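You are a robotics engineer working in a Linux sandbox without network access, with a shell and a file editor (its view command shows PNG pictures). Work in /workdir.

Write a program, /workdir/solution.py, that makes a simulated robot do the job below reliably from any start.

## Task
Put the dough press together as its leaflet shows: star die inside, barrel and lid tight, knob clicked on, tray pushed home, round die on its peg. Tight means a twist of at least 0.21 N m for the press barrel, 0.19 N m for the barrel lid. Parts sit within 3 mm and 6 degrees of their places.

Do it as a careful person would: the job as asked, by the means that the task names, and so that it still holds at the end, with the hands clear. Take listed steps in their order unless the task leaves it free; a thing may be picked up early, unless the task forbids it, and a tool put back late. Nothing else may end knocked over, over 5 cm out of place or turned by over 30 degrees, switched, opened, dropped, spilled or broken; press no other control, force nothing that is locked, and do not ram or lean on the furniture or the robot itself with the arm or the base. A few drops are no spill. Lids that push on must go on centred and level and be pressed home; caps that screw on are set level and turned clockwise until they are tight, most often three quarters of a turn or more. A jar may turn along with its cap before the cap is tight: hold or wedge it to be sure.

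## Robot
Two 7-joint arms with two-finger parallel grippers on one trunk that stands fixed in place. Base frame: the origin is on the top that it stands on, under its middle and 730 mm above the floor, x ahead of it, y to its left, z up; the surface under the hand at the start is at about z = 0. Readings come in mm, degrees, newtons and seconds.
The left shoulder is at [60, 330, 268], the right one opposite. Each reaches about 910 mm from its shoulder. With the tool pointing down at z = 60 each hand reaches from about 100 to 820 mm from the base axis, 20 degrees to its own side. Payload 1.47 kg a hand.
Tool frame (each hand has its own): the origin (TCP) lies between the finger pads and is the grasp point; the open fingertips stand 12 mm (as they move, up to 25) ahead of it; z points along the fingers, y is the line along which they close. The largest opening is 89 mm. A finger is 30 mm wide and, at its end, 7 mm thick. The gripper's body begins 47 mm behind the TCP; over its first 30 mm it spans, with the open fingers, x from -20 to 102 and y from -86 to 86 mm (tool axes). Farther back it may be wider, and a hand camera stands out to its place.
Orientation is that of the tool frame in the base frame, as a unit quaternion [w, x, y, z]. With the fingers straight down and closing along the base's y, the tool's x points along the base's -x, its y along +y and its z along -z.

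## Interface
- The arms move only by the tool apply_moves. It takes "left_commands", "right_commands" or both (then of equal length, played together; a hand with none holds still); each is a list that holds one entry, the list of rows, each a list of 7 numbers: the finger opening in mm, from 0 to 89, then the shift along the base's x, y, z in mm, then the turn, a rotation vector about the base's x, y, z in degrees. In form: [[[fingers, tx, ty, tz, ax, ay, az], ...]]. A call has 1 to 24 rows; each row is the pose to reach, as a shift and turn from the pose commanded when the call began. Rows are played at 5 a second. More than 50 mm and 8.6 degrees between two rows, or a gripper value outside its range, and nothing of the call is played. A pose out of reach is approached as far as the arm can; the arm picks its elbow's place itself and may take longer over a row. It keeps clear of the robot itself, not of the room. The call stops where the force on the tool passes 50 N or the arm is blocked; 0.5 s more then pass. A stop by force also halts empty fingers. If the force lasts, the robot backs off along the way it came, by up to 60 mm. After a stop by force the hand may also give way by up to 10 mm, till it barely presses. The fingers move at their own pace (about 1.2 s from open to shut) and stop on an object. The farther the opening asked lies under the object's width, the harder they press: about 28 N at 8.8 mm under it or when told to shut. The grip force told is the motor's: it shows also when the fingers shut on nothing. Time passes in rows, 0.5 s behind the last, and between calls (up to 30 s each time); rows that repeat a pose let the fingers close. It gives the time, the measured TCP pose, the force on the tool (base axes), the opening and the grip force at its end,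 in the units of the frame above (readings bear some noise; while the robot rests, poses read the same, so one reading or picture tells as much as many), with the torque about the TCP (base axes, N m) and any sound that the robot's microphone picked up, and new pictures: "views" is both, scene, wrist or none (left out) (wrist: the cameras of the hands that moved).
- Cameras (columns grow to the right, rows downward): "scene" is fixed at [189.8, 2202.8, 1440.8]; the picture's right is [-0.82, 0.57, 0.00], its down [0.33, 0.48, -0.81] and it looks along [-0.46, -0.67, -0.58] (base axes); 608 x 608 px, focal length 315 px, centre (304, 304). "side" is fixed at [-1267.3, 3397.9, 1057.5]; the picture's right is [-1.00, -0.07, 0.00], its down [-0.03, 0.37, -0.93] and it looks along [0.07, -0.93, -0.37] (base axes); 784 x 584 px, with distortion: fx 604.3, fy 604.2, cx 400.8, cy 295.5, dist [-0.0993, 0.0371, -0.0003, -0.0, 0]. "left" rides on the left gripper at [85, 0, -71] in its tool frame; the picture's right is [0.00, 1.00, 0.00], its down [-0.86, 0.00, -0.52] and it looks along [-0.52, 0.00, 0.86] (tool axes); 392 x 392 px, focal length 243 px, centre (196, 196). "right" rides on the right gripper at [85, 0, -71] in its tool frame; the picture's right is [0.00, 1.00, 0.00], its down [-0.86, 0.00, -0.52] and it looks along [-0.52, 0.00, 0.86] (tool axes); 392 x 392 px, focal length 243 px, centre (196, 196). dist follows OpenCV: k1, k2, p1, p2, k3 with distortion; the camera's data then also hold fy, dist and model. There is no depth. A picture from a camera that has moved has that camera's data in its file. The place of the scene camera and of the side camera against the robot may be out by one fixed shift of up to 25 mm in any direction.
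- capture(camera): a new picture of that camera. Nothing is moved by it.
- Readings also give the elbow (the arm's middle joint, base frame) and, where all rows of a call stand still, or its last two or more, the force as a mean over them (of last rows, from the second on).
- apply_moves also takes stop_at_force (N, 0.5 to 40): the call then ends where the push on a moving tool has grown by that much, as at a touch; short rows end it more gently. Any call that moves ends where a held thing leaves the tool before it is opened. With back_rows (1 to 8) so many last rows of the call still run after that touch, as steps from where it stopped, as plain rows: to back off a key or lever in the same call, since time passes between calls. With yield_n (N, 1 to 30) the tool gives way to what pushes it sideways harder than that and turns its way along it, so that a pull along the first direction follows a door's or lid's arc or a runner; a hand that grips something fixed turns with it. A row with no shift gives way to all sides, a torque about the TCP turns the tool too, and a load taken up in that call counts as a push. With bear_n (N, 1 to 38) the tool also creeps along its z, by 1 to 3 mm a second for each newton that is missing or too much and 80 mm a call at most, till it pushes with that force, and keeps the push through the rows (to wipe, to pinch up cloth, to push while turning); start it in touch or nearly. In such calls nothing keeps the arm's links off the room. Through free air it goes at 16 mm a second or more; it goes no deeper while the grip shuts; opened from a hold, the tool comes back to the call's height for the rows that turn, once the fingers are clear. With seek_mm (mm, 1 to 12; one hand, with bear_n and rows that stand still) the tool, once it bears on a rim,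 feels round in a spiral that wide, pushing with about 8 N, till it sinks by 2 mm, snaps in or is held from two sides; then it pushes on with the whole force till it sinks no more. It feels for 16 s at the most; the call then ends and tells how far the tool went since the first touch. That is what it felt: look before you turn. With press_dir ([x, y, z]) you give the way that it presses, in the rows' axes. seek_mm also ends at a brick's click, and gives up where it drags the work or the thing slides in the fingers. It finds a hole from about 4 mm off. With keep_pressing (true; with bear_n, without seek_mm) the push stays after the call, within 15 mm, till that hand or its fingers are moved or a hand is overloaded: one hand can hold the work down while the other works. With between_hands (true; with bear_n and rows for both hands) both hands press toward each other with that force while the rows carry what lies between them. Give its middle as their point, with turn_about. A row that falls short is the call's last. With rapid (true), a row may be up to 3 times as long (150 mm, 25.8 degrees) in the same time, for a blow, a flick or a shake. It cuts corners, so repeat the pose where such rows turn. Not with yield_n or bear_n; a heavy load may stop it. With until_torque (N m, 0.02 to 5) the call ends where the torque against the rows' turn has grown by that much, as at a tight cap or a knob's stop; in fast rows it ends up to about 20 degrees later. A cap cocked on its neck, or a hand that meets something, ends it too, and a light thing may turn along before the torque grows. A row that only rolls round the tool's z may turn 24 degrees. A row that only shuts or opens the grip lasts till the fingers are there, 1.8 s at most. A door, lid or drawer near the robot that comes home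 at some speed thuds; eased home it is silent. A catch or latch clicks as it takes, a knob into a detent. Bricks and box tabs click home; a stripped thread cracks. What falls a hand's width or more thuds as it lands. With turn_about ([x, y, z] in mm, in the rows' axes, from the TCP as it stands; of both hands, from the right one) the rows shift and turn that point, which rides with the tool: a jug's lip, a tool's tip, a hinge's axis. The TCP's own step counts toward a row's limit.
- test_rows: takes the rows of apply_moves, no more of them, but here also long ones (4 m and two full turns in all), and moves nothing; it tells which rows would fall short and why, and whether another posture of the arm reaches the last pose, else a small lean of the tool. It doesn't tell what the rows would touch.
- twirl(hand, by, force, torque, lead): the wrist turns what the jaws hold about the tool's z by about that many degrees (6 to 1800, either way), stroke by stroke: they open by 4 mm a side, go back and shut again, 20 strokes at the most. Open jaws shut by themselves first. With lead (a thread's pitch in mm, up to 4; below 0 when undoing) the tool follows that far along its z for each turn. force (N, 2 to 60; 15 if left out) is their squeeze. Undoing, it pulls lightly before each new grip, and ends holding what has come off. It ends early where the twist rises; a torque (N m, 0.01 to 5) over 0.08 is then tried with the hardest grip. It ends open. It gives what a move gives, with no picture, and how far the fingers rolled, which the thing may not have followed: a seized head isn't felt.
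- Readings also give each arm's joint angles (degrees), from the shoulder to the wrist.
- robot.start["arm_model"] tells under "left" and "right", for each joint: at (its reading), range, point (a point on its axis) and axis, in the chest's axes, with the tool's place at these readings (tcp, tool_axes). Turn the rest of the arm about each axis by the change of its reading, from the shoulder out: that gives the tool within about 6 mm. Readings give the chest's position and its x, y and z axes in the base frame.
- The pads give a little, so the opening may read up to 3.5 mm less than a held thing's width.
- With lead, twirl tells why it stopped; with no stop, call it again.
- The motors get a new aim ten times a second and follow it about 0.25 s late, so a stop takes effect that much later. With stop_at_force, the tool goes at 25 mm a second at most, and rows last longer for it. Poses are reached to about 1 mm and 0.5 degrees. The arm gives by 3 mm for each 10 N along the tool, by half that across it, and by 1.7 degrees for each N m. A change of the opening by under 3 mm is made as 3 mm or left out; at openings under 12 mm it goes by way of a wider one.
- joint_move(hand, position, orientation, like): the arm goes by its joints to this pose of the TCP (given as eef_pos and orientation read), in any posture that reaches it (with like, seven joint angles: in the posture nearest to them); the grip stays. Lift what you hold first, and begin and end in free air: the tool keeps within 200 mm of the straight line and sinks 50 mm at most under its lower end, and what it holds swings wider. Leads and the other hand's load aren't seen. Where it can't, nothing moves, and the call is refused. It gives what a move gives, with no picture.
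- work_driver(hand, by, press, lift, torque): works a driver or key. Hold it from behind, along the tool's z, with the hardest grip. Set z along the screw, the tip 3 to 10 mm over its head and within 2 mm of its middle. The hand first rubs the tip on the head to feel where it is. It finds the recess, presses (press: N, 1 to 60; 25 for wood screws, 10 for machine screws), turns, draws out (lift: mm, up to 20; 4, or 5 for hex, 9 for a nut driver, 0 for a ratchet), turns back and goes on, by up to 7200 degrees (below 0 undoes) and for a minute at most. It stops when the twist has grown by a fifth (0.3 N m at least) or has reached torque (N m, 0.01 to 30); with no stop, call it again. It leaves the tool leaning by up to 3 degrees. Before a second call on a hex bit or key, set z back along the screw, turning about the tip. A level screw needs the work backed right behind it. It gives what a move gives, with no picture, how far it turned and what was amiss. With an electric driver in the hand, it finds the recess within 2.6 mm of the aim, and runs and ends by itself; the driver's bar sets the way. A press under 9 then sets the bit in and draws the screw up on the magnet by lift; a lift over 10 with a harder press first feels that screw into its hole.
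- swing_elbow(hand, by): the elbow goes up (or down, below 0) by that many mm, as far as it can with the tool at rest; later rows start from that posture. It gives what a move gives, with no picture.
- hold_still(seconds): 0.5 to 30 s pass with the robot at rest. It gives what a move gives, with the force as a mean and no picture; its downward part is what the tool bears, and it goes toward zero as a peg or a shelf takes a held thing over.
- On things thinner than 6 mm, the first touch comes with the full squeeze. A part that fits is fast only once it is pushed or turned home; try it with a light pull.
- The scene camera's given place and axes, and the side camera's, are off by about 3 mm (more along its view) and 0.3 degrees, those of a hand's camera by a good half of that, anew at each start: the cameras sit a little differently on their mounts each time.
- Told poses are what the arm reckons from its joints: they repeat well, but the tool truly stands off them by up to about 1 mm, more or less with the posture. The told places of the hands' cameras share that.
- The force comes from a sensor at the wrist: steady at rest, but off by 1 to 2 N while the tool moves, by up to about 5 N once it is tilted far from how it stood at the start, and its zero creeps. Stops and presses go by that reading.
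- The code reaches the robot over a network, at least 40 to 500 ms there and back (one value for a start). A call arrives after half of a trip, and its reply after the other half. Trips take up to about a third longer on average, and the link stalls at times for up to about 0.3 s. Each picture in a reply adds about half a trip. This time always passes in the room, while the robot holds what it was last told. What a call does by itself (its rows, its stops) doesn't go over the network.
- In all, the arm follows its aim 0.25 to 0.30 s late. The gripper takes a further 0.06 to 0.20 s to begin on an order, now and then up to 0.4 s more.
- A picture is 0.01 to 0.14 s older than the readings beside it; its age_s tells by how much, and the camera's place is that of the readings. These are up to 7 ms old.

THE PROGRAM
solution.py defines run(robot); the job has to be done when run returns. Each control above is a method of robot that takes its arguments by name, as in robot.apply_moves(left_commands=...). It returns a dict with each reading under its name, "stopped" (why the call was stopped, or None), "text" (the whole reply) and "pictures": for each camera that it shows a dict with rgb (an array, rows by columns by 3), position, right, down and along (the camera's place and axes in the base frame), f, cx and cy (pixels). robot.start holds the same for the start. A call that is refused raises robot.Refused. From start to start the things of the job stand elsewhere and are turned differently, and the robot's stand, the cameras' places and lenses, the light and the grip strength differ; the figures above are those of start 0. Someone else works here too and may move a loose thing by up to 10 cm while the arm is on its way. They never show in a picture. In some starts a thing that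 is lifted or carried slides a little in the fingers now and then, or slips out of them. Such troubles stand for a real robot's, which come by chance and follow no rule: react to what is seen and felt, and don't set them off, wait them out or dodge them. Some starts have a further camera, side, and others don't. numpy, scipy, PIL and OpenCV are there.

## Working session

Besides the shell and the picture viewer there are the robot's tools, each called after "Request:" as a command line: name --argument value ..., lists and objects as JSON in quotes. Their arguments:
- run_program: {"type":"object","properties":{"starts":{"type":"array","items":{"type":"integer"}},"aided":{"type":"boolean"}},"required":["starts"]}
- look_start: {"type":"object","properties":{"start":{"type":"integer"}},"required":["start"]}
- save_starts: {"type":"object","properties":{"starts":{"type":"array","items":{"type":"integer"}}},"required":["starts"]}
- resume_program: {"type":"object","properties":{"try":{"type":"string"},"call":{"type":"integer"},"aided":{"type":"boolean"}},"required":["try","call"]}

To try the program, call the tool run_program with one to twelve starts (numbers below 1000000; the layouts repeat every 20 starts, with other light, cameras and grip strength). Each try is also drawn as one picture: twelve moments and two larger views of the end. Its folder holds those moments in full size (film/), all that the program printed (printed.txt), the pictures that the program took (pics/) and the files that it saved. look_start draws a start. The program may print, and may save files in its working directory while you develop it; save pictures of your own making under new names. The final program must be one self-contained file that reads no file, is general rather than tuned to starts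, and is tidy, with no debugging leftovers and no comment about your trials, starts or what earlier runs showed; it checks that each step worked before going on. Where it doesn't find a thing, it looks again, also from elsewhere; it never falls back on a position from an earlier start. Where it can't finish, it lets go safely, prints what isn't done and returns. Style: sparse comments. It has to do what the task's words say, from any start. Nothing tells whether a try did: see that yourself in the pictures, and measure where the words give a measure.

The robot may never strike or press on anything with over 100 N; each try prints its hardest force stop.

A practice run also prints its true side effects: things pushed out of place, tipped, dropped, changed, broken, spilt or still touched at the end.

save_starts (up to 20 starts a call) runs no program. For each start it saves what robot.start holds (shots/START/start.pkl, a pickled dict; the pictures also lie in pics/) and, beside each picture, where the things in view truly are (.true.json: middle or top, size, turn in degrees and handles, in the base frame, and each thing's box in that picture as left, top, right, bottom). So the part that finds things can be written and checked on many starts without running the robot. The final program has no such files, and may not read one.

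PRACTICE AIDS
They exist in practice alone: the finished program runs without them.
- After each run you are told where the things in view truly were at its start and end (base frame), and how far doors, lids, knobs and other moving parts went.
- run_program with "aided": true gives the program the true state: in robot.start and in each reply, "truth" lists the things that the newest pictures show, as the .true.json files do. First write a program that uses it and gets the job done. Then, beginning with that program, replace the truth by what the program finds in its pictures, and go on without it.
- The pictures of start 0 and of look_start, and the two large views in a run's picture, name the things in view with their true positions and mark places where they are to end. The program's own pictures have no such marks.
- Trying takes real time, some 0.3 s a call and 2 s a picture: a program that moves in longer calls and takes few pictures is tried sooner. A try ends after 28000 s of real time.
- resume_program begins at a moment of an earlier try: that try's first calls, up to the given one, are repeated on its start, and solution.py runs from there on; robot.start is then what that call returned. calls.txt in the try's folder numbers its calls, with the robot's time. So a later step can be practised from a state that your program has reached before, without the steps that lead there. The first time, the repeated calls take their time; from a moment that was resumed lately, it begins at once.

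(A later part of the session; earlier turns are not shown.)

```bash
cd /workdir && wc -l dev/*.py && cat dev/p0_head.py dev/p1_shapes.py dev/p2_vision.py
```

```text
   26 dev/common.py
   40 dev/dbg.py
   19 dev/e1.py
   32 dev/e2.py
   65 dev/e3.py
   18 dev/geo.py
   43 dev/kin0.py
   43 dev/lib0.py
   14 dev/mont.py
   62 dev/p0_head.py
   51 dev/p1_shapes.py
  106 dev/p2_vision.py
  153 dev/p3_arm.py
  196 dev/p4_motion.py
  104 dev/p5_find.py
  212 dev/p6_hands.py
   15 dev/shots.py
   23 dev/t1.py
   18 dev/t2.py
   35 dev/t3.py
   26 dev/t4.py
   26 dev/t5.py
   31 dev/t6.py
   31 dev/t7.py
   15 dev/t8.py
 1404 total
"""Assemble the dough press in the leaflet's order, guided by the two wrist cameras and by touch."""
import itertools
from dataclasses import dataclass

import cv2
import numpy as np
from scipy.ndimage import map_coordinates
from scipy.optimize import least_squares
from scipy.spatial.transform import Rotation

X, Y, Z = np.eye(3)
HANDS = ("left", "right")
DOWN = np.diag([-1.0, 1.0, -1.0])
CAMERA_AT = np.array([85.0, 0.0, -71.0])
CAMERA_ALONG = np.array([-0.515, 0.0, 0.857])


class Trouble(Exception):
    """A step went wrong; it may be tried again."""


def turn(axis, degrees):
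    return Rotation.from_rotvec(np.radians(degrees) * np.asarray(axis, float)).as_matrix()


def rotvec(R):
    return np.degrees(Rotation.from_matrix(R).as_rotvec())


def norm(v):
    return np.linalg.norm(v, axis=-1)


def heading(v):
    return float(np.degrees(np.arctan2(v[1], v[0])))


def wrap(angle, period=360.0):
    return (angle + period / 2) % period - period / 2


def tip_reach(opening):
    """How far the fingertips stand ahead of the TCP."""
    return float(np.interp(opening, [0, 12, 25, 43, 56, 70, 89], [24.2, 25.0, 25.0, 23.8, 21.5, 18.4, 12.4]))


@dataclass
class Pose:
    p: np.ndarray
    R: np.ndarray

    def __mul__(self, other):
        return Pose(self.at(other.p), self.R @ other.R)

    def at(self, points):
        return np.asarray(points, float) @ self.R.T + self.p

    def inverse(self):
        return Pose(-self.p @ self.R, self.R.T)

    def shifted(self, by):
        return Pose(self.p + by, self.R)


# Shapes, each a list of convex pieces in the part's own frame (origin under its foot, z up)

def lathe(*rings):
    a = np.linspace(0, 2 * np.pi, 40, endpoint=False)
    return np.vstack([np.c_[r * np.cos(a), r * np.sin(a), np.full(len(a), z)] for r, z in rings])


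def slab(x0, x1, y0, y1, z0, z1, corner=0.0):
    points = []
    for k, (x, y) in enumerate([(x1 - corner, y1 - corner), (x0 + corner, y1 - corner),
                                (x0 + corner, y0 + corner), (x1 - corner, y0 + corner)]):
        for a in np.radians(90 * k + np.linspace(0, 90, 4 if corner else 1)):
            points += [[x + corner * np.cos(a), y + corner * np.sin(a), z] for z in (z0, z1)]
    return np.array(points)


@dataclass
class Part:
    colour: str
    pieces: list
    width: float
    height: float
    face: np.ndarray = None


PARTS = {
    "star die": Part("yellow", [lathe((21.5, 0), (21.5, 12))], 43, 12, lathe((21.5, 12))),
    "press barrel": Part("orange", [lathe((29.5, 0), (29.5, 24)), lathe((23.5, 10), (23.5, 90)),
                                    lathe((22, 80), (22, 105))], 47, 105),
    "plunger": Part("red", [lathe((17, 0), (17, 12)), lathe((5.5, 5), (5.5, 111)), lathe((3.5, 100), (3.5, 125))],
                    11, 125),
    "barrel lid": Part("purple", [lathe((28, 0), (28, 18.5), (26.8, 20))], 56, 20, lathe((27, 20))),
    "palm knob": Part("red", [lathe((14, 0), (17, 4), (19.7, 10), (20.6, 15), (19.7, 21), (16.3, 26), (10, 29), (3, 30))],
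                      41, 30),
    "catch tray": Part("yellow", [np.vstack([slab(-57.5, 57.5, -28, 28, 25, 26, 7), slab(-55, 55, -25.5, 25.5, 0, 1, 6)])],
                       56, 26, slab(-57.5, 57.5, -28, 28, 26, 26, 7)),
    "round die": Part("green", [lathe((21.5, 0), (21.5, 12))], 43, 12, lathe((21.5, 12))),
}

# The stand's frame: origin on the table under the neck, x toward the leaflet
PLATE_TOP, NECK_TOP = 12.0, 86.0
PEG = np.array([-33.0, -103.0, 40.0])
STAND = [slab(-86.8, 55.4, -143.3, 73.4, 0.5, 10.2, 4.5), slab(-85.3, 53.9, -141.8, 71.9, 0, 11.7, 3.5),
         slab(-38, 38, -62.7, 62.7, 64.5, 72.1), lathe((25, 72), (25, NECK_TOP)),
         slab(-35, 35, 46, 58, 12, 72), slab(-35, 35, -58, -46, 12, 72)]

# The leaflet's frame: origin under the middle of its foot; it leans back by 30 degrees
LEAN = np.tan(np.radians(30))
LEAFLET_PLAN = np.array([[LEAN * z, y, z] for y in (-152, -48) for z in (14, 75)])


# Vision

HUES = {"red": (2, 11), "orange": (22, 9), "yellow": (45, 11), "green": (133, 25),
        "blue": (222, 14), "purple": (265, 18)}


@dataclass
class Blob:
    area: int
    centre: np.ndarray
    outline: np.ndarray
    hidden: float


class View:
    """One wrist picture: its camera, its coloured blobs and their sub-pixel outlines."""

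    def __init__(self, picture, tool, opening, fix=None):
        axes = np.array([picture["right"], picture["down"], picture["along"]], float).T
        self.told = Pose(np.array(picture["position"], float), Rotation.from_matrix(axes).as_matrix())
        self.camera = self.told * fix if fix else self.told
        self.f, self.middle = float(picture["f"]), np.array([picture["cx"], picture["cy"]]) - 0.5
        self.tool = tool
        rgb = np.asarray(picture["rgb"], np.float32)[..., :3]
        top = rgb.max(2)
        grey = rgb[(top - rgb.min(2) < 0.3 * top) & (top > 50) & (top < 250)]
        if len(grey) > 500:
            rgb = rgb / np.median(grey / grey.mean(1, keepdims=True), 0) * (160 / np.percentile(grey, 70))
        self.rgb = cv2.GaussianBlur(rgb.astype(np.float32), (0, 0), 0.7)
        self.hue, self.saturation, self.value = cv2.split(cv2.cvtColor(self.rgb, cv2.COLOR_RGB2HSV))
        self.coloured = (self.saturation > 0.3) & (self.saturation * self.value > 16)
        self.blind = self.finger_mask(opening)
        self.cache = {}

    def project(self, points, camera=None):
        c = camera or self.camera
        d = (np.asarray(points, float) - c.p) @ c.R
        return self.middle + self.f * d[..., :2] / np.maximum(d[..., 2:], 8.0)

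    def on_level(self, pixels, z):
        pixels = np.asarray(pixels, float)
        rays = np.concatenate([(pixels - self.middle) / self.f, np.ones(pixels.shape[:-1] + (1,))], -1)
        rays = rays @ self.camera.R.T
        return self.camera.p + rays * (z - self.camera.p[2]) / np.minimum(rays[..., 2:], -0.02)

    def paint(self, pieces):
        mask = np.zeros(self.hue.shape, np.uint8)
        for piece in pieces:
            hull = cv2.convexHull(np.clip(self.project(piece), -4000, 4000).astype(np.float32))
            cv2.fillConvexPoly(mask, np.round(hull * 8).astype(np.int32), 1, shift=3)
        return mask > 0

    def finger_mask(self, opening):
        tip, g = tip_reach(opening), opening / 2
        pieces = [slab(-16, 16, g, g + 8, tip - 15, tip), slab(-16, 16, g, g + 15, tip - 52, tip - 13),
                  slab(-16, 16, g - 3, g + 25, tip - 75, tip - 45), slab(-9, 9, g, g + 48, tip - 90, tip - 55)]
        near = self.paint([self.tool.at(p * [1, s, 1]) for p in pieces for s in (1, -1)])
        near = cv2.dilate(near.astype(np.uint8), np.ones((17, 17), np.uint8)) > 0
        dark = (self.value < 62) & (self.saturation * self.value < 14)
        mask = (near & dark).astype(np.uint8)
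        mask = cv2.dilate(cv2.morphologyEx(mask, cv2.MORPH_OPEN, np.ones((3, 3), np.uint8)), np.ones((9, 9), np.uint8))
        mask[:3], mask[-14:], mask[:, :3], mask[:, -3:] = 1, 1, 1, 1
        return mask > 0

    def mask(self, colour):
        hue, spread = HUES[colour]
        return self.coloured & (np.abs(wrap(self.hue - hue)) < spread)

    def blobs(self, colour):
        if colour not in self.cache:
            mask = cv2.morphologyEx(self.mask(colour).astype(np.uint8), cv2.MORPH_OPEN, np.ones((3, 3), np.uint8))
            contours, _ = cv2.findContours(mask, cv2.RETR_EXTERNAL, cv2.CHAIN_APPROX_NONE)
            self.cache[colour] = [self.blob(c[:, 0]) for c in contours if cv2.contourArea(c) >= 30]
        return self.cache[colour]

    def blob(self, contour):
        points = contour.astype(float)
        moments = cv2.moments(contour)
        centre = np.array([moments["m10"], moments["m01"]]) / moments["m00"]
        along = np.roll(points, -3, 0) - np.roll(points, 3, 0)
        out = np.c_[-along[:, 1], along[:, 0]] / np.maximum(norm(along), 1e-6)[:, None]
        steps = np.arange(-4.0, 3.6, 0.5)
        line = points[:, None] + steps[:, None] * out[:, None]
        rgb = np.stack([map_coordinates(self.rgb[..., k], [line[..., 1], line[..., 0]], order=1, mode="nearest")
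                        for k in range(3)], -1)
        chroma = rgb - rgb.mean(-1, keepdims=True)
        inner, outer = chroma[:, :4].mean(1), chroma[:, -2:].mean(1)
        contrast = norm(inner - outer)
        level = np.einsum("nsk,nk->ns", chroma - outer[:, None], inner - outer) / np.maximum(contrast, 1)[:, None] ** 2
        edge = steps[3] + 0.5 * (np.clip((level[:, 3:] - 0.2) / 0.6, 0, 1).sum(1) - 0.5)
        seen = ~self.blind[contour[:, 1], contour[:, 0]]
        good = seen & (contrast > 8)
        return Blob(int(moments["m00"]), centre, (points + edge[:, None] * out)[good], 1 - seen.mean())

    def misfit(self, pixels, pieces, camera=None):
        """Signed distance, in pixels, from the silhouette of these pieces."""
        best = np.full(len(pixels), np.inf)
        for piece in pieces:
            flat = self.project(piece, camera)
            hull = flat[cv2.convexHull(flat.astype(np.float32), returnPoints=False)[:, 0]]
            edges = np.roll(hull, -1, 0) - hull
            normals = np.c_[edges[:, 1], -edges[:, 0]] / np.maximum(norm(edges), 1e-9)[:, None]
            best = np.minimum(best, (pixels @ normals.T - (hull * normals).sum(1)).max(1))
        return best
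```

```bash
cd /workdir && cat dev/p3_arm.py dev/p4_motion.py
```

```text
# Kinematics and clearance

# Balls that cover the right arm at its zero readings, from its foot: link, x, y, z, radius
ARM_BALLS = np.array([
    (0, 0, 0, 200, 52), (0, 0, 15, 267, 62), (1, 0, 85, 267, 55), (1, 0, 85, 330, 52), (1, 0, 60, 385, 52),
    (1, 0, 10, 420, 55), (2, 0, 0, 470, 50), (2, 25, 5, 520, 52), (2, 52, 15, 560, 56), (3, 52, -75, 560, 48),
    (3, 25, -85, 610, 38), (3, 0, -70, 650, 38), (3, -25, 0, 640, 46), (3, -25, 0, 680, 47), (3, -25, 0, 725, 46),
    (4, -25, 0, 775, 44), (4, -25, -35, 815, 40), (4, -25, -70, 855, 36), (4, -25, -70, 904, 40),
    (5, -25, 0, 904, 42), (5, -65, 0, 905, 48), (5, -101, 0, 895, 44), (5, -101, 0, 945, 42),
    (5, -101, 0, 985, 40)], float)
LINK = ARM_BALLS[:, 0].astype(int)


def hand_balls(opening):
    """Balls that cover the gripper and its camera in the tool frame: x, y, z, radius."""
    tip, g = tip_reach(opening), opening / 2
    side = [(x, g + 3.5, tip - z, 3.8) for x in (-12, -4, 4, 12) for z in (4, 11)]
    side += [(x, g + 7.5, tip - z, 8) for x in (-8, 8) for z in (21, 33, 45)]
    side += [(0, g + 16, tip - 50, 11), (0, g + 27, tip - 64, 11), (0, g + 38, tip - 80, 11), (0, g + 24, -80, 12),
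             (3, 27, -75, 27), (0, 15, -102, 37), (0, 8, -135, 41), (0, 48, -168, 13)]
    side += [(x, y, -58, 12) for x in (-10, 17) for y in (13, 39)]
    middle = [(0, 0, -166, 42), (-46, 0, -98, 26), (90, 0, -84, 25), (58, 0, -110, 14)]
    return np.array(side + [(x, -y, z, r) for x, y, z, r in side] + middle, float)


class Arm:
    def __init__(self, start, hand):
        model = start["arm_model"][hand]
        chest = Pose(np.array(start["chest position"], float), np.array(start["chest axes"], float).T)
        self.low, self.high = np.array(model["range"], float).T
        self.set_axes(chest.at(model["point"]), np.array(model["axis"], float) @ chest.R.T)
        tool_axes = Rotation.from_matrix(chest.R @ np.array(model["tool_axes"], float).T).as_matrix()
        R, t = (a[0] for a in self.frames(-np.array(model["at"], float)))
        self.set_axes(np.einsum("jab,jb->ja", R, self.point) + t, np.einsum("jab,jb->ja", R, self.axis))
        self.tcp = Pose(t[6], R[6]) * Pose(chest.at(model["tcp"]), tool_axes)
        self.foot = self.point[0] * [1, 1, 0]
        self.inward = -np.sign(self.foot[1])
        self.centres = ARM_BALLS[:, 1:4] * [1, self.inward, 1] + self.foot

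    def set_axes(self, point, axis):
        self.point, self.axis = point, axis / norm(axis)[:, None]
        self.skew = np.array([np.cross(np.eye(3), a) for a in self.axis])

    def frames(self, q):
        q = np.radians(np.atleast_2d(q))[..., None, None]
        steps = np.eye(3) + np.sin(q) * self.skew + (1 - np.cos(q)) * (self.skew @ self.skew)
        moves = self.point - np.einsum("njab,jb->nja", steps, self.point)
        R, t = [steps[:, 0]], [moves[:, 0]]
        for j in range(1, 7):
            t.append(t[-1] + np.einsum("nab,nb->na", R[-1], moves[:, j]))
            R.append(R[-1] @ steps[:, j])
        return np.stack(R, 1), np.stack(t, 1)

    def tool(self, q):
        R, t = self.frames(q)
        return R[:, 6] @ self.tcp.p + t[:, 6], R[:, 6] @ self.tcp.R

    def balls(self, q):
        R, t = self.frames(q)
        return np.einsum("nmab,mb->nma", R[:, LINK], self.centres) + t[:, LINK]

    def seed(self, p, swivel):
        q = np.tile([0.0, -5, 0, 125, 0, 60, 0], (len(p), 1))
        q[:, 0] = self.inward * np.degrees(np.arctan2(*(p - self.foot)[:, 1::-1].T)) - swivel
        q[:, 2] = swivel
        return q

    def solve(self, p, axes, q, rounds=25):
        """Joint angles for many poses at once, the third joint kept as in q; and which were reached."""
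        q, free = np.array(q, float), [0, 1, 3, 4, 5]
        for _ in range(rounds):
            R, t = self.frames(q)
            at, z = R[:, 6] @ self.tcp.p + t[:, 6], R[:, 6] @ self.tcp.R[:, 2]
            error = np.concatenate([(p - at) / 300, axes[:, :, 2] - z], 1)
            if np.abs(error).max() < 3e-4:
                break
            spin = np.einsum("njab,jb->nja", R[:, free], self.axis[free])
            pivot = np.einsum("njab,jb->nja", R[:, free], self.point[free]) + t[:, free]
            J = np.concatenate([np.cross(spin, at[:, None] - pivot) / 300, np.cross(spin, z[:, None])], 2)
            step = np.linalg.solve(J @ J.transpose(0, 2, 1) + 5e-4 * np.eye(5), J @ error[..., None])[..., 0]
            q[:, free] += np.degrees(step / np.maximum(1, np.abs(step).max(1, keepdims=True) / 0.5))
            q[:, :6] = np.clip(q[:, :6], self.low[:6], self.high[:6])
        now = self.tool(q)[1]
        roll = np.degrees(np.arctan2((axes[:, :, 0] * now[:, :, 1]).sum(1), (axes[:, :, 0] * now[:, :, 0]).sum(1)))
        q[:, 6] = wrap(q[:, 6] + roll * np.sign(self.axis[6] @ self.tcp.R[:, 2]))
        return q, norm(error) < 3e-3

    def strain(self, q):
        """How awkward a posture is."""
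        room = np.minimum(q - self.low, self.high - q)
        return (np.maximum(0, 35 - room) ** 2).sum(1) / 150 + 100 * (room.min(1) < 8) \
            + np.abs(q[:, 2]) / 60 + np.maximum(0, 25 - np.abs(q[:, 5])) / 5 + (np.abs(q[:, 4]) / 90) ** 2 \
            + np.maximum(0, -q[:, 1] - 45) / 10 + np.maximum(0, 45 - q[:, 3]) / 10


def solid_distance(points, pose, pieces):
    """Distance to convex pieces, each taken as its bounding box cut by its bounding cylinder."""
    local = (points - pose.p) @ pose.R
    radial = norm(local[..., :2])
    best = np.inf
    for piece in pieces:
        low, high = piece.min(0), piece.max(0)
        d = np.maximum(low - local, local - high)
        box = norm(np.maximum(d, 0)) + np.minimum(d.max(-1), 0)
        r = radial - norm(piece[:, :2]).max()
        tube = np.hypot(np.maximum(r, 0), np.maximum(d[..., 2], 0)) + np.minimum(np.maximum(r, d[..., 2]), 0)
        best = np.minimum(best, np.maximum(box, tube))
    return best


def rod_distance(points, a, b, radius):
    a, b = np.asarray(a, float), np.asarray(b, float)
    share = np.clip((points - a) @ (b - a) / ((b - a) @ (b - a)), 0, 1)
    return norm(points - a - share[..., None] * (b - a)) - radius


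class Bench:
    """What is known of the table: the stand, the leaflet and where each part is."""

    def __init__(self):
        self.stand = None
        self.leaflet = None
        self.parts = {}

    def leaflet_distance(self, points):
        if self.leaflet is not None:
            (x, y, z), half = np.moveaxis(points - self.leaflet.p, -1, 0), 220
        else:
            foot = 420 if self.stand is None else self.stand.p[0] + 90
            (x, y, z), half = np.moveaxis(points - foot * X, -1, 0), 2000
        d = np.stack([(LEAN * z - x) / np.hypot(1, LEAN) - 8, np.abs(y) - half, z - 268], -1)
        return norm(np.maximum(d, 0)) + np.minimum(d.max(-1), 0)

    def room_distance(self, points):
        """Distance to the walls, the leaflet and the camera post."""
        front, right = (630, -490) if self.stand is None else self.stand.p[:2] + [368, -578]
        walls = np.minimum(front - points[..., 0], points[..., 1] - right)
        post = np.minimum(rod_distance(points, [0, 0, 0], [0, 0, 90], 55),
                          rod_distance(points, [-30, 0, 100], [-110, 0, 800], 50))
        return np.minimum(np.minimum(walls, post), self.leaflet_distance(points))

    def clutter_distance(self, points, skip=()):
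        """Distance to the stand, the parts and the kit next door."""
        if self.stand is None:
            return points[..., 2] - 150
        best = solid_distance(points, self.stand, STAND + [lathe((4, 0), (4, PEG[2])) + PEG * [1, 1, 0]])
        for name, pose in self.parts.items():
            if name not in skip:
                best = np.minimum(best, solid_distance(points, pose, PARTS[name].pieces))
        next_kit = [slab(-230, 140, 455, 1200, 0, 64), slab(55, 140, 470, 1200, 0, 138), slab(140, 400, 480, 1200, 0, 280)]
        return np.minimum(best, solid_distance(points, self.stand, next_kit))


# Motion

CRUISE = 150.0
SWIVELS = (0.0, 25.0, -25.0, 55.0, -55.0)


class Mover:
    """Both arms: readings, clearance-checked joint moves and straight moves."""

    def __init__(self, robot, bench):
        self.robot, self.bench = robot, bench
        self.state = dict(robot.start)
        self.arms = {h: Arm(robot.start, h) for h in HANDS}
        self.opening = {h: min(89.0, self.width(h)) for h in HANDS}
        self.load = {h: None for h in HANDS}
        self.fix = {h: None for h in HANDS}
        self.random = np.random.default_rng(0)

    def call(self, control, **arguments):
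        try:
            reply = getattr(self.robot, control)(**arguments)
        except self.robot.Refused as refusal:
            raise Trouble(f"{control} was refused: {refusal}") from None
        self.state.update(reply)
        return reply

    def pose(self, hand):
        w, x, y, z = self.state[hand + "_orientation"]
        return Pose(np.array(self.state[hand + "_eef_pos"], float), Rotation.from_quat([x, y, z, w]).as_matrix())

    def joints(self, hand):
        return np.array(self.state[hand + "_joint angles"], float)

    def width(self, hand):
        return float(self.state[hand + "_grip_width"])

    def force(self, hand):
        return np.array(self.state[hand + "_force"], float)

    def play(self, hand, rows, **options):
        rows = [[float(v) for v in (self.opening[hand], *row)] for row in rows]
        return self.call("apply_moves", **{hand + "_commands": [rows]}, **options)

    def grip(self, hand, opening):
        self.opening[hand] = opening
        return self.play(hand, [np.zeros(6)] * 2)

    def line(self, hand, goal, step=25.0, rest=1, **options):
        """Straight move; returns why it stopped early, or None."""
        for _ in range(12):
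            now = self.pose(hand)
            way = np.r_[goal.p - now.p, rotvec(goal.R @ now.R.T)]
            count = int(np.ceil(max(norm(way[:3]) / step, norm(way[3:]) / 6, 1)))
            played = min(count, 24 - rest)
            rows = [way * (k + 1) / count for k in range(played)]
            stopped = self.play(hand, rows + rows[-1:] * rest, **options)["stopped"]
            if stopped or played == count:
                return stopped
        return "the goal was not reached"

    def go(self, hand, goal, step=25.0):
        stopped = self.line(hand, goal, step)
        if stopped or norm(self.pose(hand).p - goal.p) > 6:
            raise Trouble(f"the {hand} hand did not get there: {stopped or 'out of reach'}")

    def trim(self, hand, goal):
        for _ in range(3):
            now = self.pose(hand)
            if norm(now.p - goal.p) < 0.35 and norm(rotvec(goal.R @ now.R.T)) < 0.3:
                break
            self.line(hand, goal, rest=2)

    def look(self, hand):
        self.call("hold_still", seconds=0.5)
        picture = self.call("capture", camera=hand)["pictures"][hand]
        return View(picture, self.pose(hand), self.width(hand), self.fix[hand])

    def tool_balls(self, hand, opening=None):
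        balls = hand_balls(self.width(hand) if opening is None else opening)
        if self.load[hand] is None:
            return balls
        name, grasp = self.load[hand]
        points = grasp.at(np.vstack(PARTS[name].pieces)[::3])
        return np.vstack([balls, np.c_[points, np.full(len(points), 3.0)]])

    def tool_gap(self, p, R, balls, skip=()):
        """Room round the gripper at many poses: toward things, and toward the table."""
        centres = balls[:, :3] @ R.transpose(0, 2, 1) + p[:, None]
        gap = np.minimum(self.bench.room_distance(centres), self.bench.clutter_distance(centres, skip))
        for arm in self.arms.values():
            gap = np.minimum(gap, rod_distance(centres, arm.foot, arm.foot + 260 * Z, 58))
        return (gap - balls[:, 3]).min(1), (centres[..., 2] - balls[:, 3]).min(1)

    def arm_gap(self, hand, q):
        """Room between the arm and the room, itself and the other arm, at many postures."""
        arm, other = self.arms[hand], HANDS[hand == "left"]
        centres, radii = arm.balls(q), ARM_BALLS[:, 4]
        gap = (self.bench.room_distance(centres) - radii)[:, LINK > 0].min(1)
        low = centres[:, LINK > 3]
        gap = np.minimum(gap, (np.minimum(self.bench.clutter_distance(low), low[..., 2]) - radii[LINK > 3]).min(1))
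        coarse = np.array([(0, 0, -5, 42), (0, 50, -55, 40), (0, -50, -55, 40), (0, 0, -90, 55), (0, 0, -150, 48),
                           (90, 0, -84, 28), (-46, 0, -98, 27)], float)
        p, R = arm.tool(q)
        centres = np.concatenate([centres, coarse[:, :3] @ R.transpose(0, 2, 1) + p[:, None]], 1)
        radii, link = np.r_[radii, coarse[:, 3]], np.r_[LINK, np.full(len(coarse), 7)]
        a, b = np.nonzero((link[:, None] - link >= 3) & (link[:, None] >= 5) & ~((link[:, None] == 7) & (link == 4)))
        gap = np.minimum(gap, (norm(centres[:, a] - centres[:, b]) - radii[a] - radii[b]).min(1) + 10)
        gap = np.minimum(gap, (rod_distance(centres, arm.foot, arm.foot + 200 * Z, 52) - radii)[:, link > 3].min(1))
        theirs = np.vstack([self.arms[other].balls(self.joints(other))[0], self.pose(other).at(coarse[:, :3])])
        return np.minimum(gap, (norm(centres[:, :, None] - theirs) - radii[:, None] - radii).min((1, 2)) - 15)

    def postures(self, hand, tracks):
        """For tracks of equally many poses: the best first posture of each, and the cost of following it."""
        arm, count = self.arms[hand], len(tracks)
        p = np.tile([[pose.p for pose in track] for track in tracks], (len(SWIVELS), 1, 1))
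        R = np.tile([[pose.R for pose in track] for track in tracks], (len(SWIVELS), 1, 1, 1))
        q, cost, first = arm.seed(p[:, 0], np.repeat(SWIVELS, count)), np.zeros(len(p)), None
        for k in range(p.shape[1]):
            last = q
            q, reached = arm.solve(p[:, k], R[:, k], q, 10 if k else 25)
            gap = self.arm_gap(hand, q)
            cost = np.maximum(cost, arm.strain(q) + np.maximum(0, 70 - gap) ** 2 / 600 + 100 * (~reached | (gap < 8)))
            if k:
                cost += 100 * (np.abs(q - last).max(1) > 70)
            else:
                first = q
        best = cost.reshape(-1, count).argmin(0) * count + np.arange(count)
        return first[best], cost[best]

    def path_gap(self, hand, q):
        p, R = self.arms[hand].tool(q)
        balls = self.tool_balls(hand)
        things, table = self.tool_gap(p, R, balls)
        return np.minimum(np.minimum(things, self.arm_gap(hand, q)), table - CRUISE + 25)

    def route(self, hand, goal):
        start = self.joints(hand)
        ends = self.path_gap(hand, np.array([start, goal]))

        def clear(corners):
            q = np.vstack([np.linspace(a, b, int(np.abs(a - b).max() / 4) + 2) for a, b in zip(corners, corners[1:])])
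            needed = np.minimum(ends[0] - 3 + np.abs(q - start).max(1) / 3, ends[1] - 3 + np.abs(q - goal).max(1) / 3)
            return (self.path_gap(hand, q) >= np.minimum(22, needed)).all()

        if clear([start, goal]):
            return [goal]
        arm = self.arms[hand]
        for spread in np.repeat([12, 25, 40], 60):
            shares = np.sort(self.random.uniform(0, 1, self.random.integers(1, 3)))[:, None]
            vias = start + shares * (goal - start) + self.random.normal(0, spread, (len(shares), 7))
            vias[:, 3] -= self.random.uniform(0, spread)
            vias = np.clip(vias, arm.low + 10, arm.high - 10)
            if self.path_gap(hand, vias).min() >= 25 and clear([start, *vias, goal]):
                return [*vias, goal]
        raise Trouble(f"no clear way for the {hand} arm")

    def rise(self, hand):
        """Lift straight up till the gripper and its load are at cruising height."""
        now = self.pose(hand)
        lift = CRUISE - self.tool_gap(now.p[None], now.R[None], self.tool_balls(hand))[1][0]
        if lift > 5:
            self.go(hand, now.shifted(lift * Z))

    def travel(self, hand, goal):
        self.rise(hand)
        arm = self.arms[hand]
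        for corner in self.route(hand, goal):
            start = self.joints(hand)
            legs = int(np.ceil((np.abs(corner - start) / [45, 45, 45, 45, 60, 60, 200]).max() + 1e-6))
            for q in np.linspace(start, corner, legs + 1)[1:]:
                p, R = (a[0] for a in arm.tool(q))
                x, y, z, w = Rotation.from_matrix(R).as_quat()
                stopped = self.call("joint_move", hand=hand, position=p.tolist(),
                                    orientation=[float(v) for v in (w, x, y, z)], like=q.tolist())["stopped"]
                if stopped:
                    raise Trouble(f"the {hand} arm was stopped: {stopped}")

    def cheapest(self, hand, tracks, extra=0.0):
        """Index, posture and cost of the track that suits this arm best."""
        q, cost = self.postures(hand, tracks)
        cost = cost + extra + np.abs(q - self.joints(hand)).max(1) / 150
        best = int(np.argmin(cost))
        return best, q[best], cost[best]

    def park(self, hand):
        """Fold the arm away on its own side."""
        options = np.array([(a, b, 0, d, 0, 180 - d - b - tilt, 0) for a in (10, 0, -15, -35) for b in (-45, -30)
                            for d in (110, 125) for tilt in (0, 20)], float)
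        options[:, 6] = np.clip(self.joints(hand)[6], -120, 120)
        p = self.arms[hand].tool(options)[0]
        score = np.minimum(self.path_gap(hand, options), 45) * 10 + np.minimum(np.abs(p[:, 1]), 450) - 0.5 * p[:, 0]
        goal = options[np.argmax(score)]
        if np.abs(goal - self.joints(hand)).max() > 8:
            self.travel(hand, goal)
```

```bash
cd /workdir && cat dev/p5_find.py dev/p6_hands.py
```

```text
# Finding things

def upright(x, y, yaw=0.0, z=0.0):
    return Pose(np.array([x, y, z], float), turn(Z, yaw))


def lying(x, y, yaw):
    """The barrel on its side; x and y are of its middle, yaw points from its collar to its top."""
    R = turn(Z, yaw) @ turn(Y, 95)
    return Pose(np.array([x, y, 27.2]) - 52.5 * R[:, 2], R)


def nudge(values):
    return Pose(np.asarray(values[:3], float), Rotation.from_rotvec(np.radians(values[3:6])).as_matrix())


def part_misfit(view, outline, name, pose):
    """A flat part's side may be too dark to show, so its outline may lie anywhere across that side."""
    part = PARTS[name]
    whole = view.misfit(outline, [pose.at(p) for p in part.pieces])
    if part.face is None:
        return whole
    face = view.misfit(outline, [pose.at(part.face)])
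    return np.where(whole > 0, whole, np.where(face < 0, face, 0.1 * whole))


def fit_on_table(view, blob, name):
    """The best resting pose of the named part for this blob, and its misfit in mm."""
    outline = blob.outline[::max(1, len(blob.outline) // 100)]
    guesses = [(upright, view.on_level(blob.centre, h * PARTS[name].height)[:2]) for h in (0.5,)]
    if name in ("catch tray", "press barrel"):
        flat = view.on_level(outline, 26)[:, :2]
        yaw = heading(np.linalg.svd(flat - flat.mean(0), full_matrices=False)[2][0])
        middle = view.on_level(blob.centre, 22)[:2]
        if name == "catch tray":
            guesses = [(upright, [*middle, yaw])]
        else:
            guesses += [(lying, [*middle, yaw + k]) for k in (0, 180)]
    fits = []
    for resting, guess in guesses:
        fit = least_squares(lambda x: part_misfit(view, outline, name, resting(*x)) - 0.2, guess,
                            loss="soft_l1", f_scale=0.5, max_nfev=25)
        fits.append((np.sqrt(np.minimum(fit.fun ** 2, 36).mean()), resting(*fit.x)))
    error, pose = min(fits, key=lambda f: f[0])
    shown = view.paint([pose.at(p) for p in PARTS[name].pieces]) & ~view.blind
    share = (shown & view.mask(PARTS[name].colour)).sum() / max(shown.sum(), 1)
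    scale = norm(pose.p - view.camera.p) / view.f
    return pose, error * scale + 10 * max(0.0, 0.6 - share)


def stand_blob(view):
    blobs = [b for b in view.blobs("blue") if len(b.outline) > 150 and b.area * (view.camera.p[2] / view.f) ** 2 > 14000]
    return max(blobs, key=lambda b: b.area, default=None)


def fit_stand(view, guess=None):
    """The stand's pose as this view shows it, or None."""
    blob = stand_blob(view)
    if blob is None:
        return None
    if guess is None:
        guess = upright(*(view.on_level(blob.centre, 40)[:2] + [10, 30]))
    outline = blob.outline[::2]
    x = np.r_[guess.p[:2], heading(guess.R[:, 0]), 0, 0]
    for loss in ("soft_l1", "cauchy"):
        fit = least_squares(lambda x: np.r_[view.misfit(outline, [upright(*x[:4]).at(p) for p in STAND]) - x[4],
                                            x[3] / 2, x[4]], x, loss=loss, f_scale=0.5, max_nfev=30)
        x = fit.x
    return upright(*x[:4]) if np.mean(np.abs(fit.fun) < 0.8) > 0.6 else None


def calibrate(views, stand):
    """From several views of the stand: its pose, and how each camera truly sits on its hand."""
    outlines = [stand_blob(view).outline[::3] for _, view in views]

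    def misfit(x):
        fixes = dict(zip(HANDS, x[3:17].reshape(2, 7)))
        residuals = [f / [2, 2, 4, 0.2, 0.2, 0.2, 1.0] * 0.3 for f in fixes.values()] + [x[17:] * 0.3 / 0.4]
        for (hand, view), outline, play in zip(views, outlines, x[17:].reshape(-1, 3)):
            pieces = [upright(*x[:3]).at(p) + play for p in STAND]
            residuals.append(0.3 * (view.misfit(outline, pieces, view.told * nudge(fixes[hand])) - fixes[hand][6]))
        return np.concatenate(residuals)

    x = np.r_[stand.p[:2], heading(stand.R[:, 0]), np.zeros(14 + 3 * len(views))]
    x = least_squares(misfit, x, loss="soft_l1", f_scale=0.3, max_nfev=15).x
    return upright(*x[:3]), {hand: nudge(f) for hand, f in zip(HANDS, x[3:17].reshape(2, 7))}, x


def fit_leaflet(view, stand):
    """The leaflet's pose, from the blue plan printed near its foot, and the misfit in mm."""
    best = None, np.inf
    for blob in view.blobs("blue"):
        spot = view.on_level(blob.centre, 45)
        if blob.hidden > 0.15 or blob.area < 250 or not 100 < spot[0] - stand.p[0] < 300:
            continue
        outline = blob.outline[cv2.convexHull(blob.outline.astype(np.float32), returnPoints=False)[:, 0]]
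        fit = least_squares(lambda x: view.misfit(outline, [upright(*x).at(LEAFLET_PLAN)]), spot[:2] + [-26, 100],
                            loss="soft_l1")
        error = np.abs(fit.fun).mean() * norm(spot - view.camera.p) / view.f
        if error < min(best[1], 4):
            best = upright(*fit.x), error
    return best


# Looking round, picking and placing

YAWS = np.arange(-180.0, 180.0, 15.0)
# Height of the fingertips over a part's foot when it is held from above
TIPS_AT = {"star die": 4.0, "press barrel": 62.0, "plunger": 92.0, "barrel lid": 3.0, "palm knob": 4.0,
           "round die": 2.5}
# Places to look at, from the stand, and the hand that looks
SURVEY = [("left", -30, 270), ("right", -50, -300), ("left", -170, 60), ("right", -170, -150), ("left", 130, 250),
          ("right", 100, -200), ("left", -180, 280), ("right", -150, -400), ("left", 110, 0), ("right", 60, -430)]


class Hands(Mover):
    def __init__(self, robot):
        super().__init__(robot, Bench())
        self.fitted = set()
        self.doubt = {}

    def use(self, hand):
        self.park(HANDS[hand == "left"])

    def look_at(self, hand, target, distance, yaws=YAWS, tilts=(0, 15, 30)):
        poses = []
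        for yaw, tilt in itertools.product(yaws, tilts):
            R = turn(Z, yaw) @ turn(Y, tilt) @ DOWN
            aim = R @ turn(Y, 9) @ CAMERA_ALONG
            poses.append(Pose(np.asarray(target, float) - distance * aim - R @ CAMERA_AT, R))
        things, table = self.tool_gap(np.array([t.p for t in poses]), np.array([t.R for t in poses]), self.tool_balls(hand))
        slant = np.tile(30.0 - np.array(tilts), len(yaws))
        _, q, cost = self.cheapest(hand, [[t] for t in poses], 100 * ((things < 25) | (table < CRUISE - 10)) + slant / 30)
        if cost >= 100:
            return None
        self.travel(hand, q)
        return self.look(hand)

    def sightings(self, view, name):
        """Where this view shows the part on the table, each with a measure of doubt."""
        found, stand = [], self.bench.stand
        for blob in view.blobs(PARTS[name].colour):
            spot = view.on_level(blob.centre, 10)
            sight = np.linspace(view.camera.p, spot, 40)
            if blob.hidden > 0.45 or len(blob.outline) < 20 or norm(spot - view.camera.p) > 800 \
                    or self.bench.leaflet is not None and self.bench.leaflet_distance(sight).min() < -6 \
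                    or spot[1] - stand.p[1] > 540 or spot[0] - stand.p[0] > 370:
                continue
            pose, error = fit_on_table(view, blob, name)
            if error < 2.2:
                found.append((error + 6 * blob.hidden + norm(pose.p - view.camera.p) / 200, pose))
        return sorted(found, key=lambda f: f[0])

    def note(self, view):
        """Bring the loose parts up to date from this view; returns the names seen."""
        held = {load[0] for load in self.load.values() if load}
        seen = set()
        for name in set(PARTS) - self.fitted - held:
            for doubt, pose in self.sightings(view, name)[:1]:
                old = self.bench.parts.get(name)
                if old is None or doubt < self.doubt[name] + 0.5 or norm(old.p - pose.p) > 15 and doubt < 4.5:
                    self.bench.parts[name], self.doubt[name] = pose, doubt
                seen.add(name)
        return seen

    def find_stand(self):
        spots = [("left", 350, 60), ("right", 330, -120), ("left", 300, 220), ("right", 330, -260)]
        views = itertools.chain((self.look(hand) for hand in HANDS),
                                (self.look_at(hand, [x, y, 0], 430) for hand, x, y in spots))
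        for view in views:
            blob = view and stand_blob(view)
            stand = fit_stand(view) if blob and blob.hidden < 0.4 else None
            if stand is not None and abs(stand.p[2]) < 12:
                return upright(*stand.p[:2], heading(stand.R[:, 0]))
        raise Trouble("the stand was not found")

    def survey(self):
        bench = self.bench
        bench.stand = self.find_stand()
        views = []
        for hand in ("right", "left"):
            self.use(hand)
            self.grip(hand, 89)
            outward = heading(bench.stand.p - self.arms[hand].foot)
            for yaw in sorted((60, 180, 300), key=lambda a: a * self.arms[hand].inward):
                view = self.look_at(hand, bench.stand.at([-15, -35, 30]), 300, outward + yaw + np.array([-20, 0, 20]), (0, 15))
                if view and fit_stand(view, bench.stand):
                    views.append((hand, view))
        if any(sum(h == hand for h, _ in views) < 2 for hand in HANDS):
            raise Trouble("the stand could not be seen from enough sides")
        bench.stand, self.fix, self.calibration = calibrate(views, bench.stand)
        for hand, view in views:
            view.camera = view.told * self.fix[hand]
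        bench.leaflet = min((fit_leaflet(view, bench.stand) for _, view in views), key=lambda f: f[1])[0]
        for y in (-60, -160, 40):
            view = bench.leaflet is None and self.look_at("left", bench.stand.at([150, y, 40]), 380, tilts=(0, 15))
            if view:
                bench.leaflet = fit_leaflet(view, bench.stand)[0]
        for _, view in views:
            self.note(view)
        self.search(set(PARTS))

    def search(self, names):
        """Look round the table till these parts are all seen well."""
        for hand, x, y in SURVEY:
            if all(name in self.bench.parts and self.doubt[name] < 4.5 for name in names):
                return
            self.use(hand)
            view = self.look_at(hand, self.bench.stand.at([x, y, 0]), 430)
            if view:
                self.note(view)

    def hover(self, hand, pose, balls):
        table = self.tool_gap(pose.p[None], pose.R[None], balls)[1][0]
        return pose.shifted(max(CRUISE + 5 - table, 45) * Z)

    def grasp_costs(self, hand, name, poses, opening):
        """Each grasp's approach from above, its first posture and its cost."""
        balls = hand_balls(opening)
        hovers = [self.hover(hand, pose, balls) for pose in poses]
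        things = np.inf
        for share in (0, 0.1, 0.25, 0.5, 0.75, 1):
            p = np.array([pose.p + share * (top.p - pose.p) for pose, top in zip(poses, hovers)])
            things = np.minimum(things, self.tool_gap(p, np.array([pose.R for pose in poses]), balls, (name,))[0])
        table = self.tool_gap(np.array([t.p for t in poses]), np.array([t.R for t in poses]), balls)[1]
        q, cost = self.postures(hand, [[top, pose] for top, pose in zip(hovers, poses)])
        cost += np.maximum(0, 30 - things) ** 2 / 40 + 100 * ((things < 1.5) | (table < 0.5))
        return hovers, q, cost + np.abs(q - self.joints(hand)).max(1) / 150

    def from_above(self, name):
        """Grasps of an upright round part: tool poses in the part's frame."""
        height = TIPS_AT[name] + tip_reach(PARTS[name].width)
        return [Pose(height * Z, turn(Z, yaw) @ DOWN) for yaw in YAWS]

    def choose_grasp(self, name, grasps, opening, penalty=None):
        options = []
        for hand in HANDS:
            hovers, q, cost = self.grasp_costs(hand, name, [self.bench.parts[name] * g for g in grasps], opening)
            cost += penalty(hand) if penalty else 0
            best = int(np.argmin(cost))
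            options.append((cost[best], hand, best, q[best], hovers[best]))
        cost, hand, best, q, hover = min(options, key=lambda o: o[0])
        if cost >= 100:
            raise Trouble(f"no way to take the {name}")
        return hand, best, q, hover

    def still_there(self, hand, name):
        """Look again; whether the part is about where it was."""
        before = self.bench.parts[name]
        self.doubt[name] += 2
        if name not in self.note(self.look(hand)):
            del self.bench.parts[name]
            return False
        now = self.bench.parts[name]
        if now.R[2, 2] > 0.99 and before.R[2, 2] > 0.99:
            period = 180 if name == "catch tray" else 1e-3
            swing = wrap(heading(now.R[:, 0]) - heading(before.R[:, 0]), period)
            now = self.bench.parts[name] = Pose(now.p, turn(Z, swing) @ before.R)
        return norm(now.p - before.p) < 10 and norm(rotvec(now.R @ before.R.T)) < 10

    def pick(self, name, plan):
        """Take the part; plan gives its grasps and their further costs for each hand. Returns hand and grasp index."""
        part = PARTS[name]
        opening = min(part.width + 18, 89) if part.width > 20 else 40
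        for _ in range(5):
            self.search({name})
            if name not in self.bench.parts:
                raise Trouble(f"the {name} was not found")
            grasps, penalty = plan(name)
            hand, index, q, hover = self.choose_grasp(name, grasps, opening, penalty)
            self.use(hand)
            self.grip(hand, opening)
            self.travel(hand, q)
            if not self.still_there(hand, name):
                continue
            self.go(hand, (self.bench.parts[name] * grasps[index]).shifted(65 * Z))
            if not self.still_there(hand, name):
                continue
            goal = self.bench.parts[name] * grasps[index]
            self.trim(hand, goal.shifted(60 * Z))
            if self.line(hand, goal, step=5, stop_at_force=8):
                self.go(hand, goal.shifted(60 * Z))
                continue
            self.trim(hand, goal)
            self.look(hand)
            self.grip(hand, max(part.width - 14, 0))
            if abs(self.width(hand) - part.width + 1.5) > 4:
                self.grip(hand, opening)
                continue
            grasp = self.pose(hand).inverse() * self.bench.parts.pop(name)
            self.load[hand] = name, Pose(grasp.p * [1, 0, 1], grasp.R)
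            self.look(hand)
            self.rise(hand)
            return hand, index
        raise Trouble(f"the {name} could not be taken")

    def carry_to(self, hand, name, seat, entry):
        """Bring the held round part upright over its seat, its foot this high over it. Returns the tool's pose when seated."""
        grasp = self.load[hand][1]
        poses = [upright(*seat[:2], yaw, seat[2]) * grasp.inverse() for yaw in YAWS]
        balls = self.tool_balls(hand)
        hovers = [pose.shifted(max(entry + 45, CRUISE + 5 - seat[2]) * Z) for pose in poses]
        things = self.tool_gap(np.array([t.p for t in poses]), np.array([t.R for t in poses]),
                               hand_balls(self.width(hand) + 16)[hand_balls(50)[:, 2] < -15], ())[0]
        best, q, cost = self.cheapest(hand, [[a, b] for a, b in zip(hovers, poses)], np.maximum(0, 30 - things) ** 2 / 40)
        if cost >= 100:
            raise Trouble(f"no way to set the {name} in place")
        self.travel(hand, q)
        self.go(hand, poses[best].shifted((entry + 45) * Z))
        return poses[best]

    def let_go(self, hand, by=14):
        self.grip(hand, min(self.width(hand) + by, 89))
        self.load[hand] = None
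```

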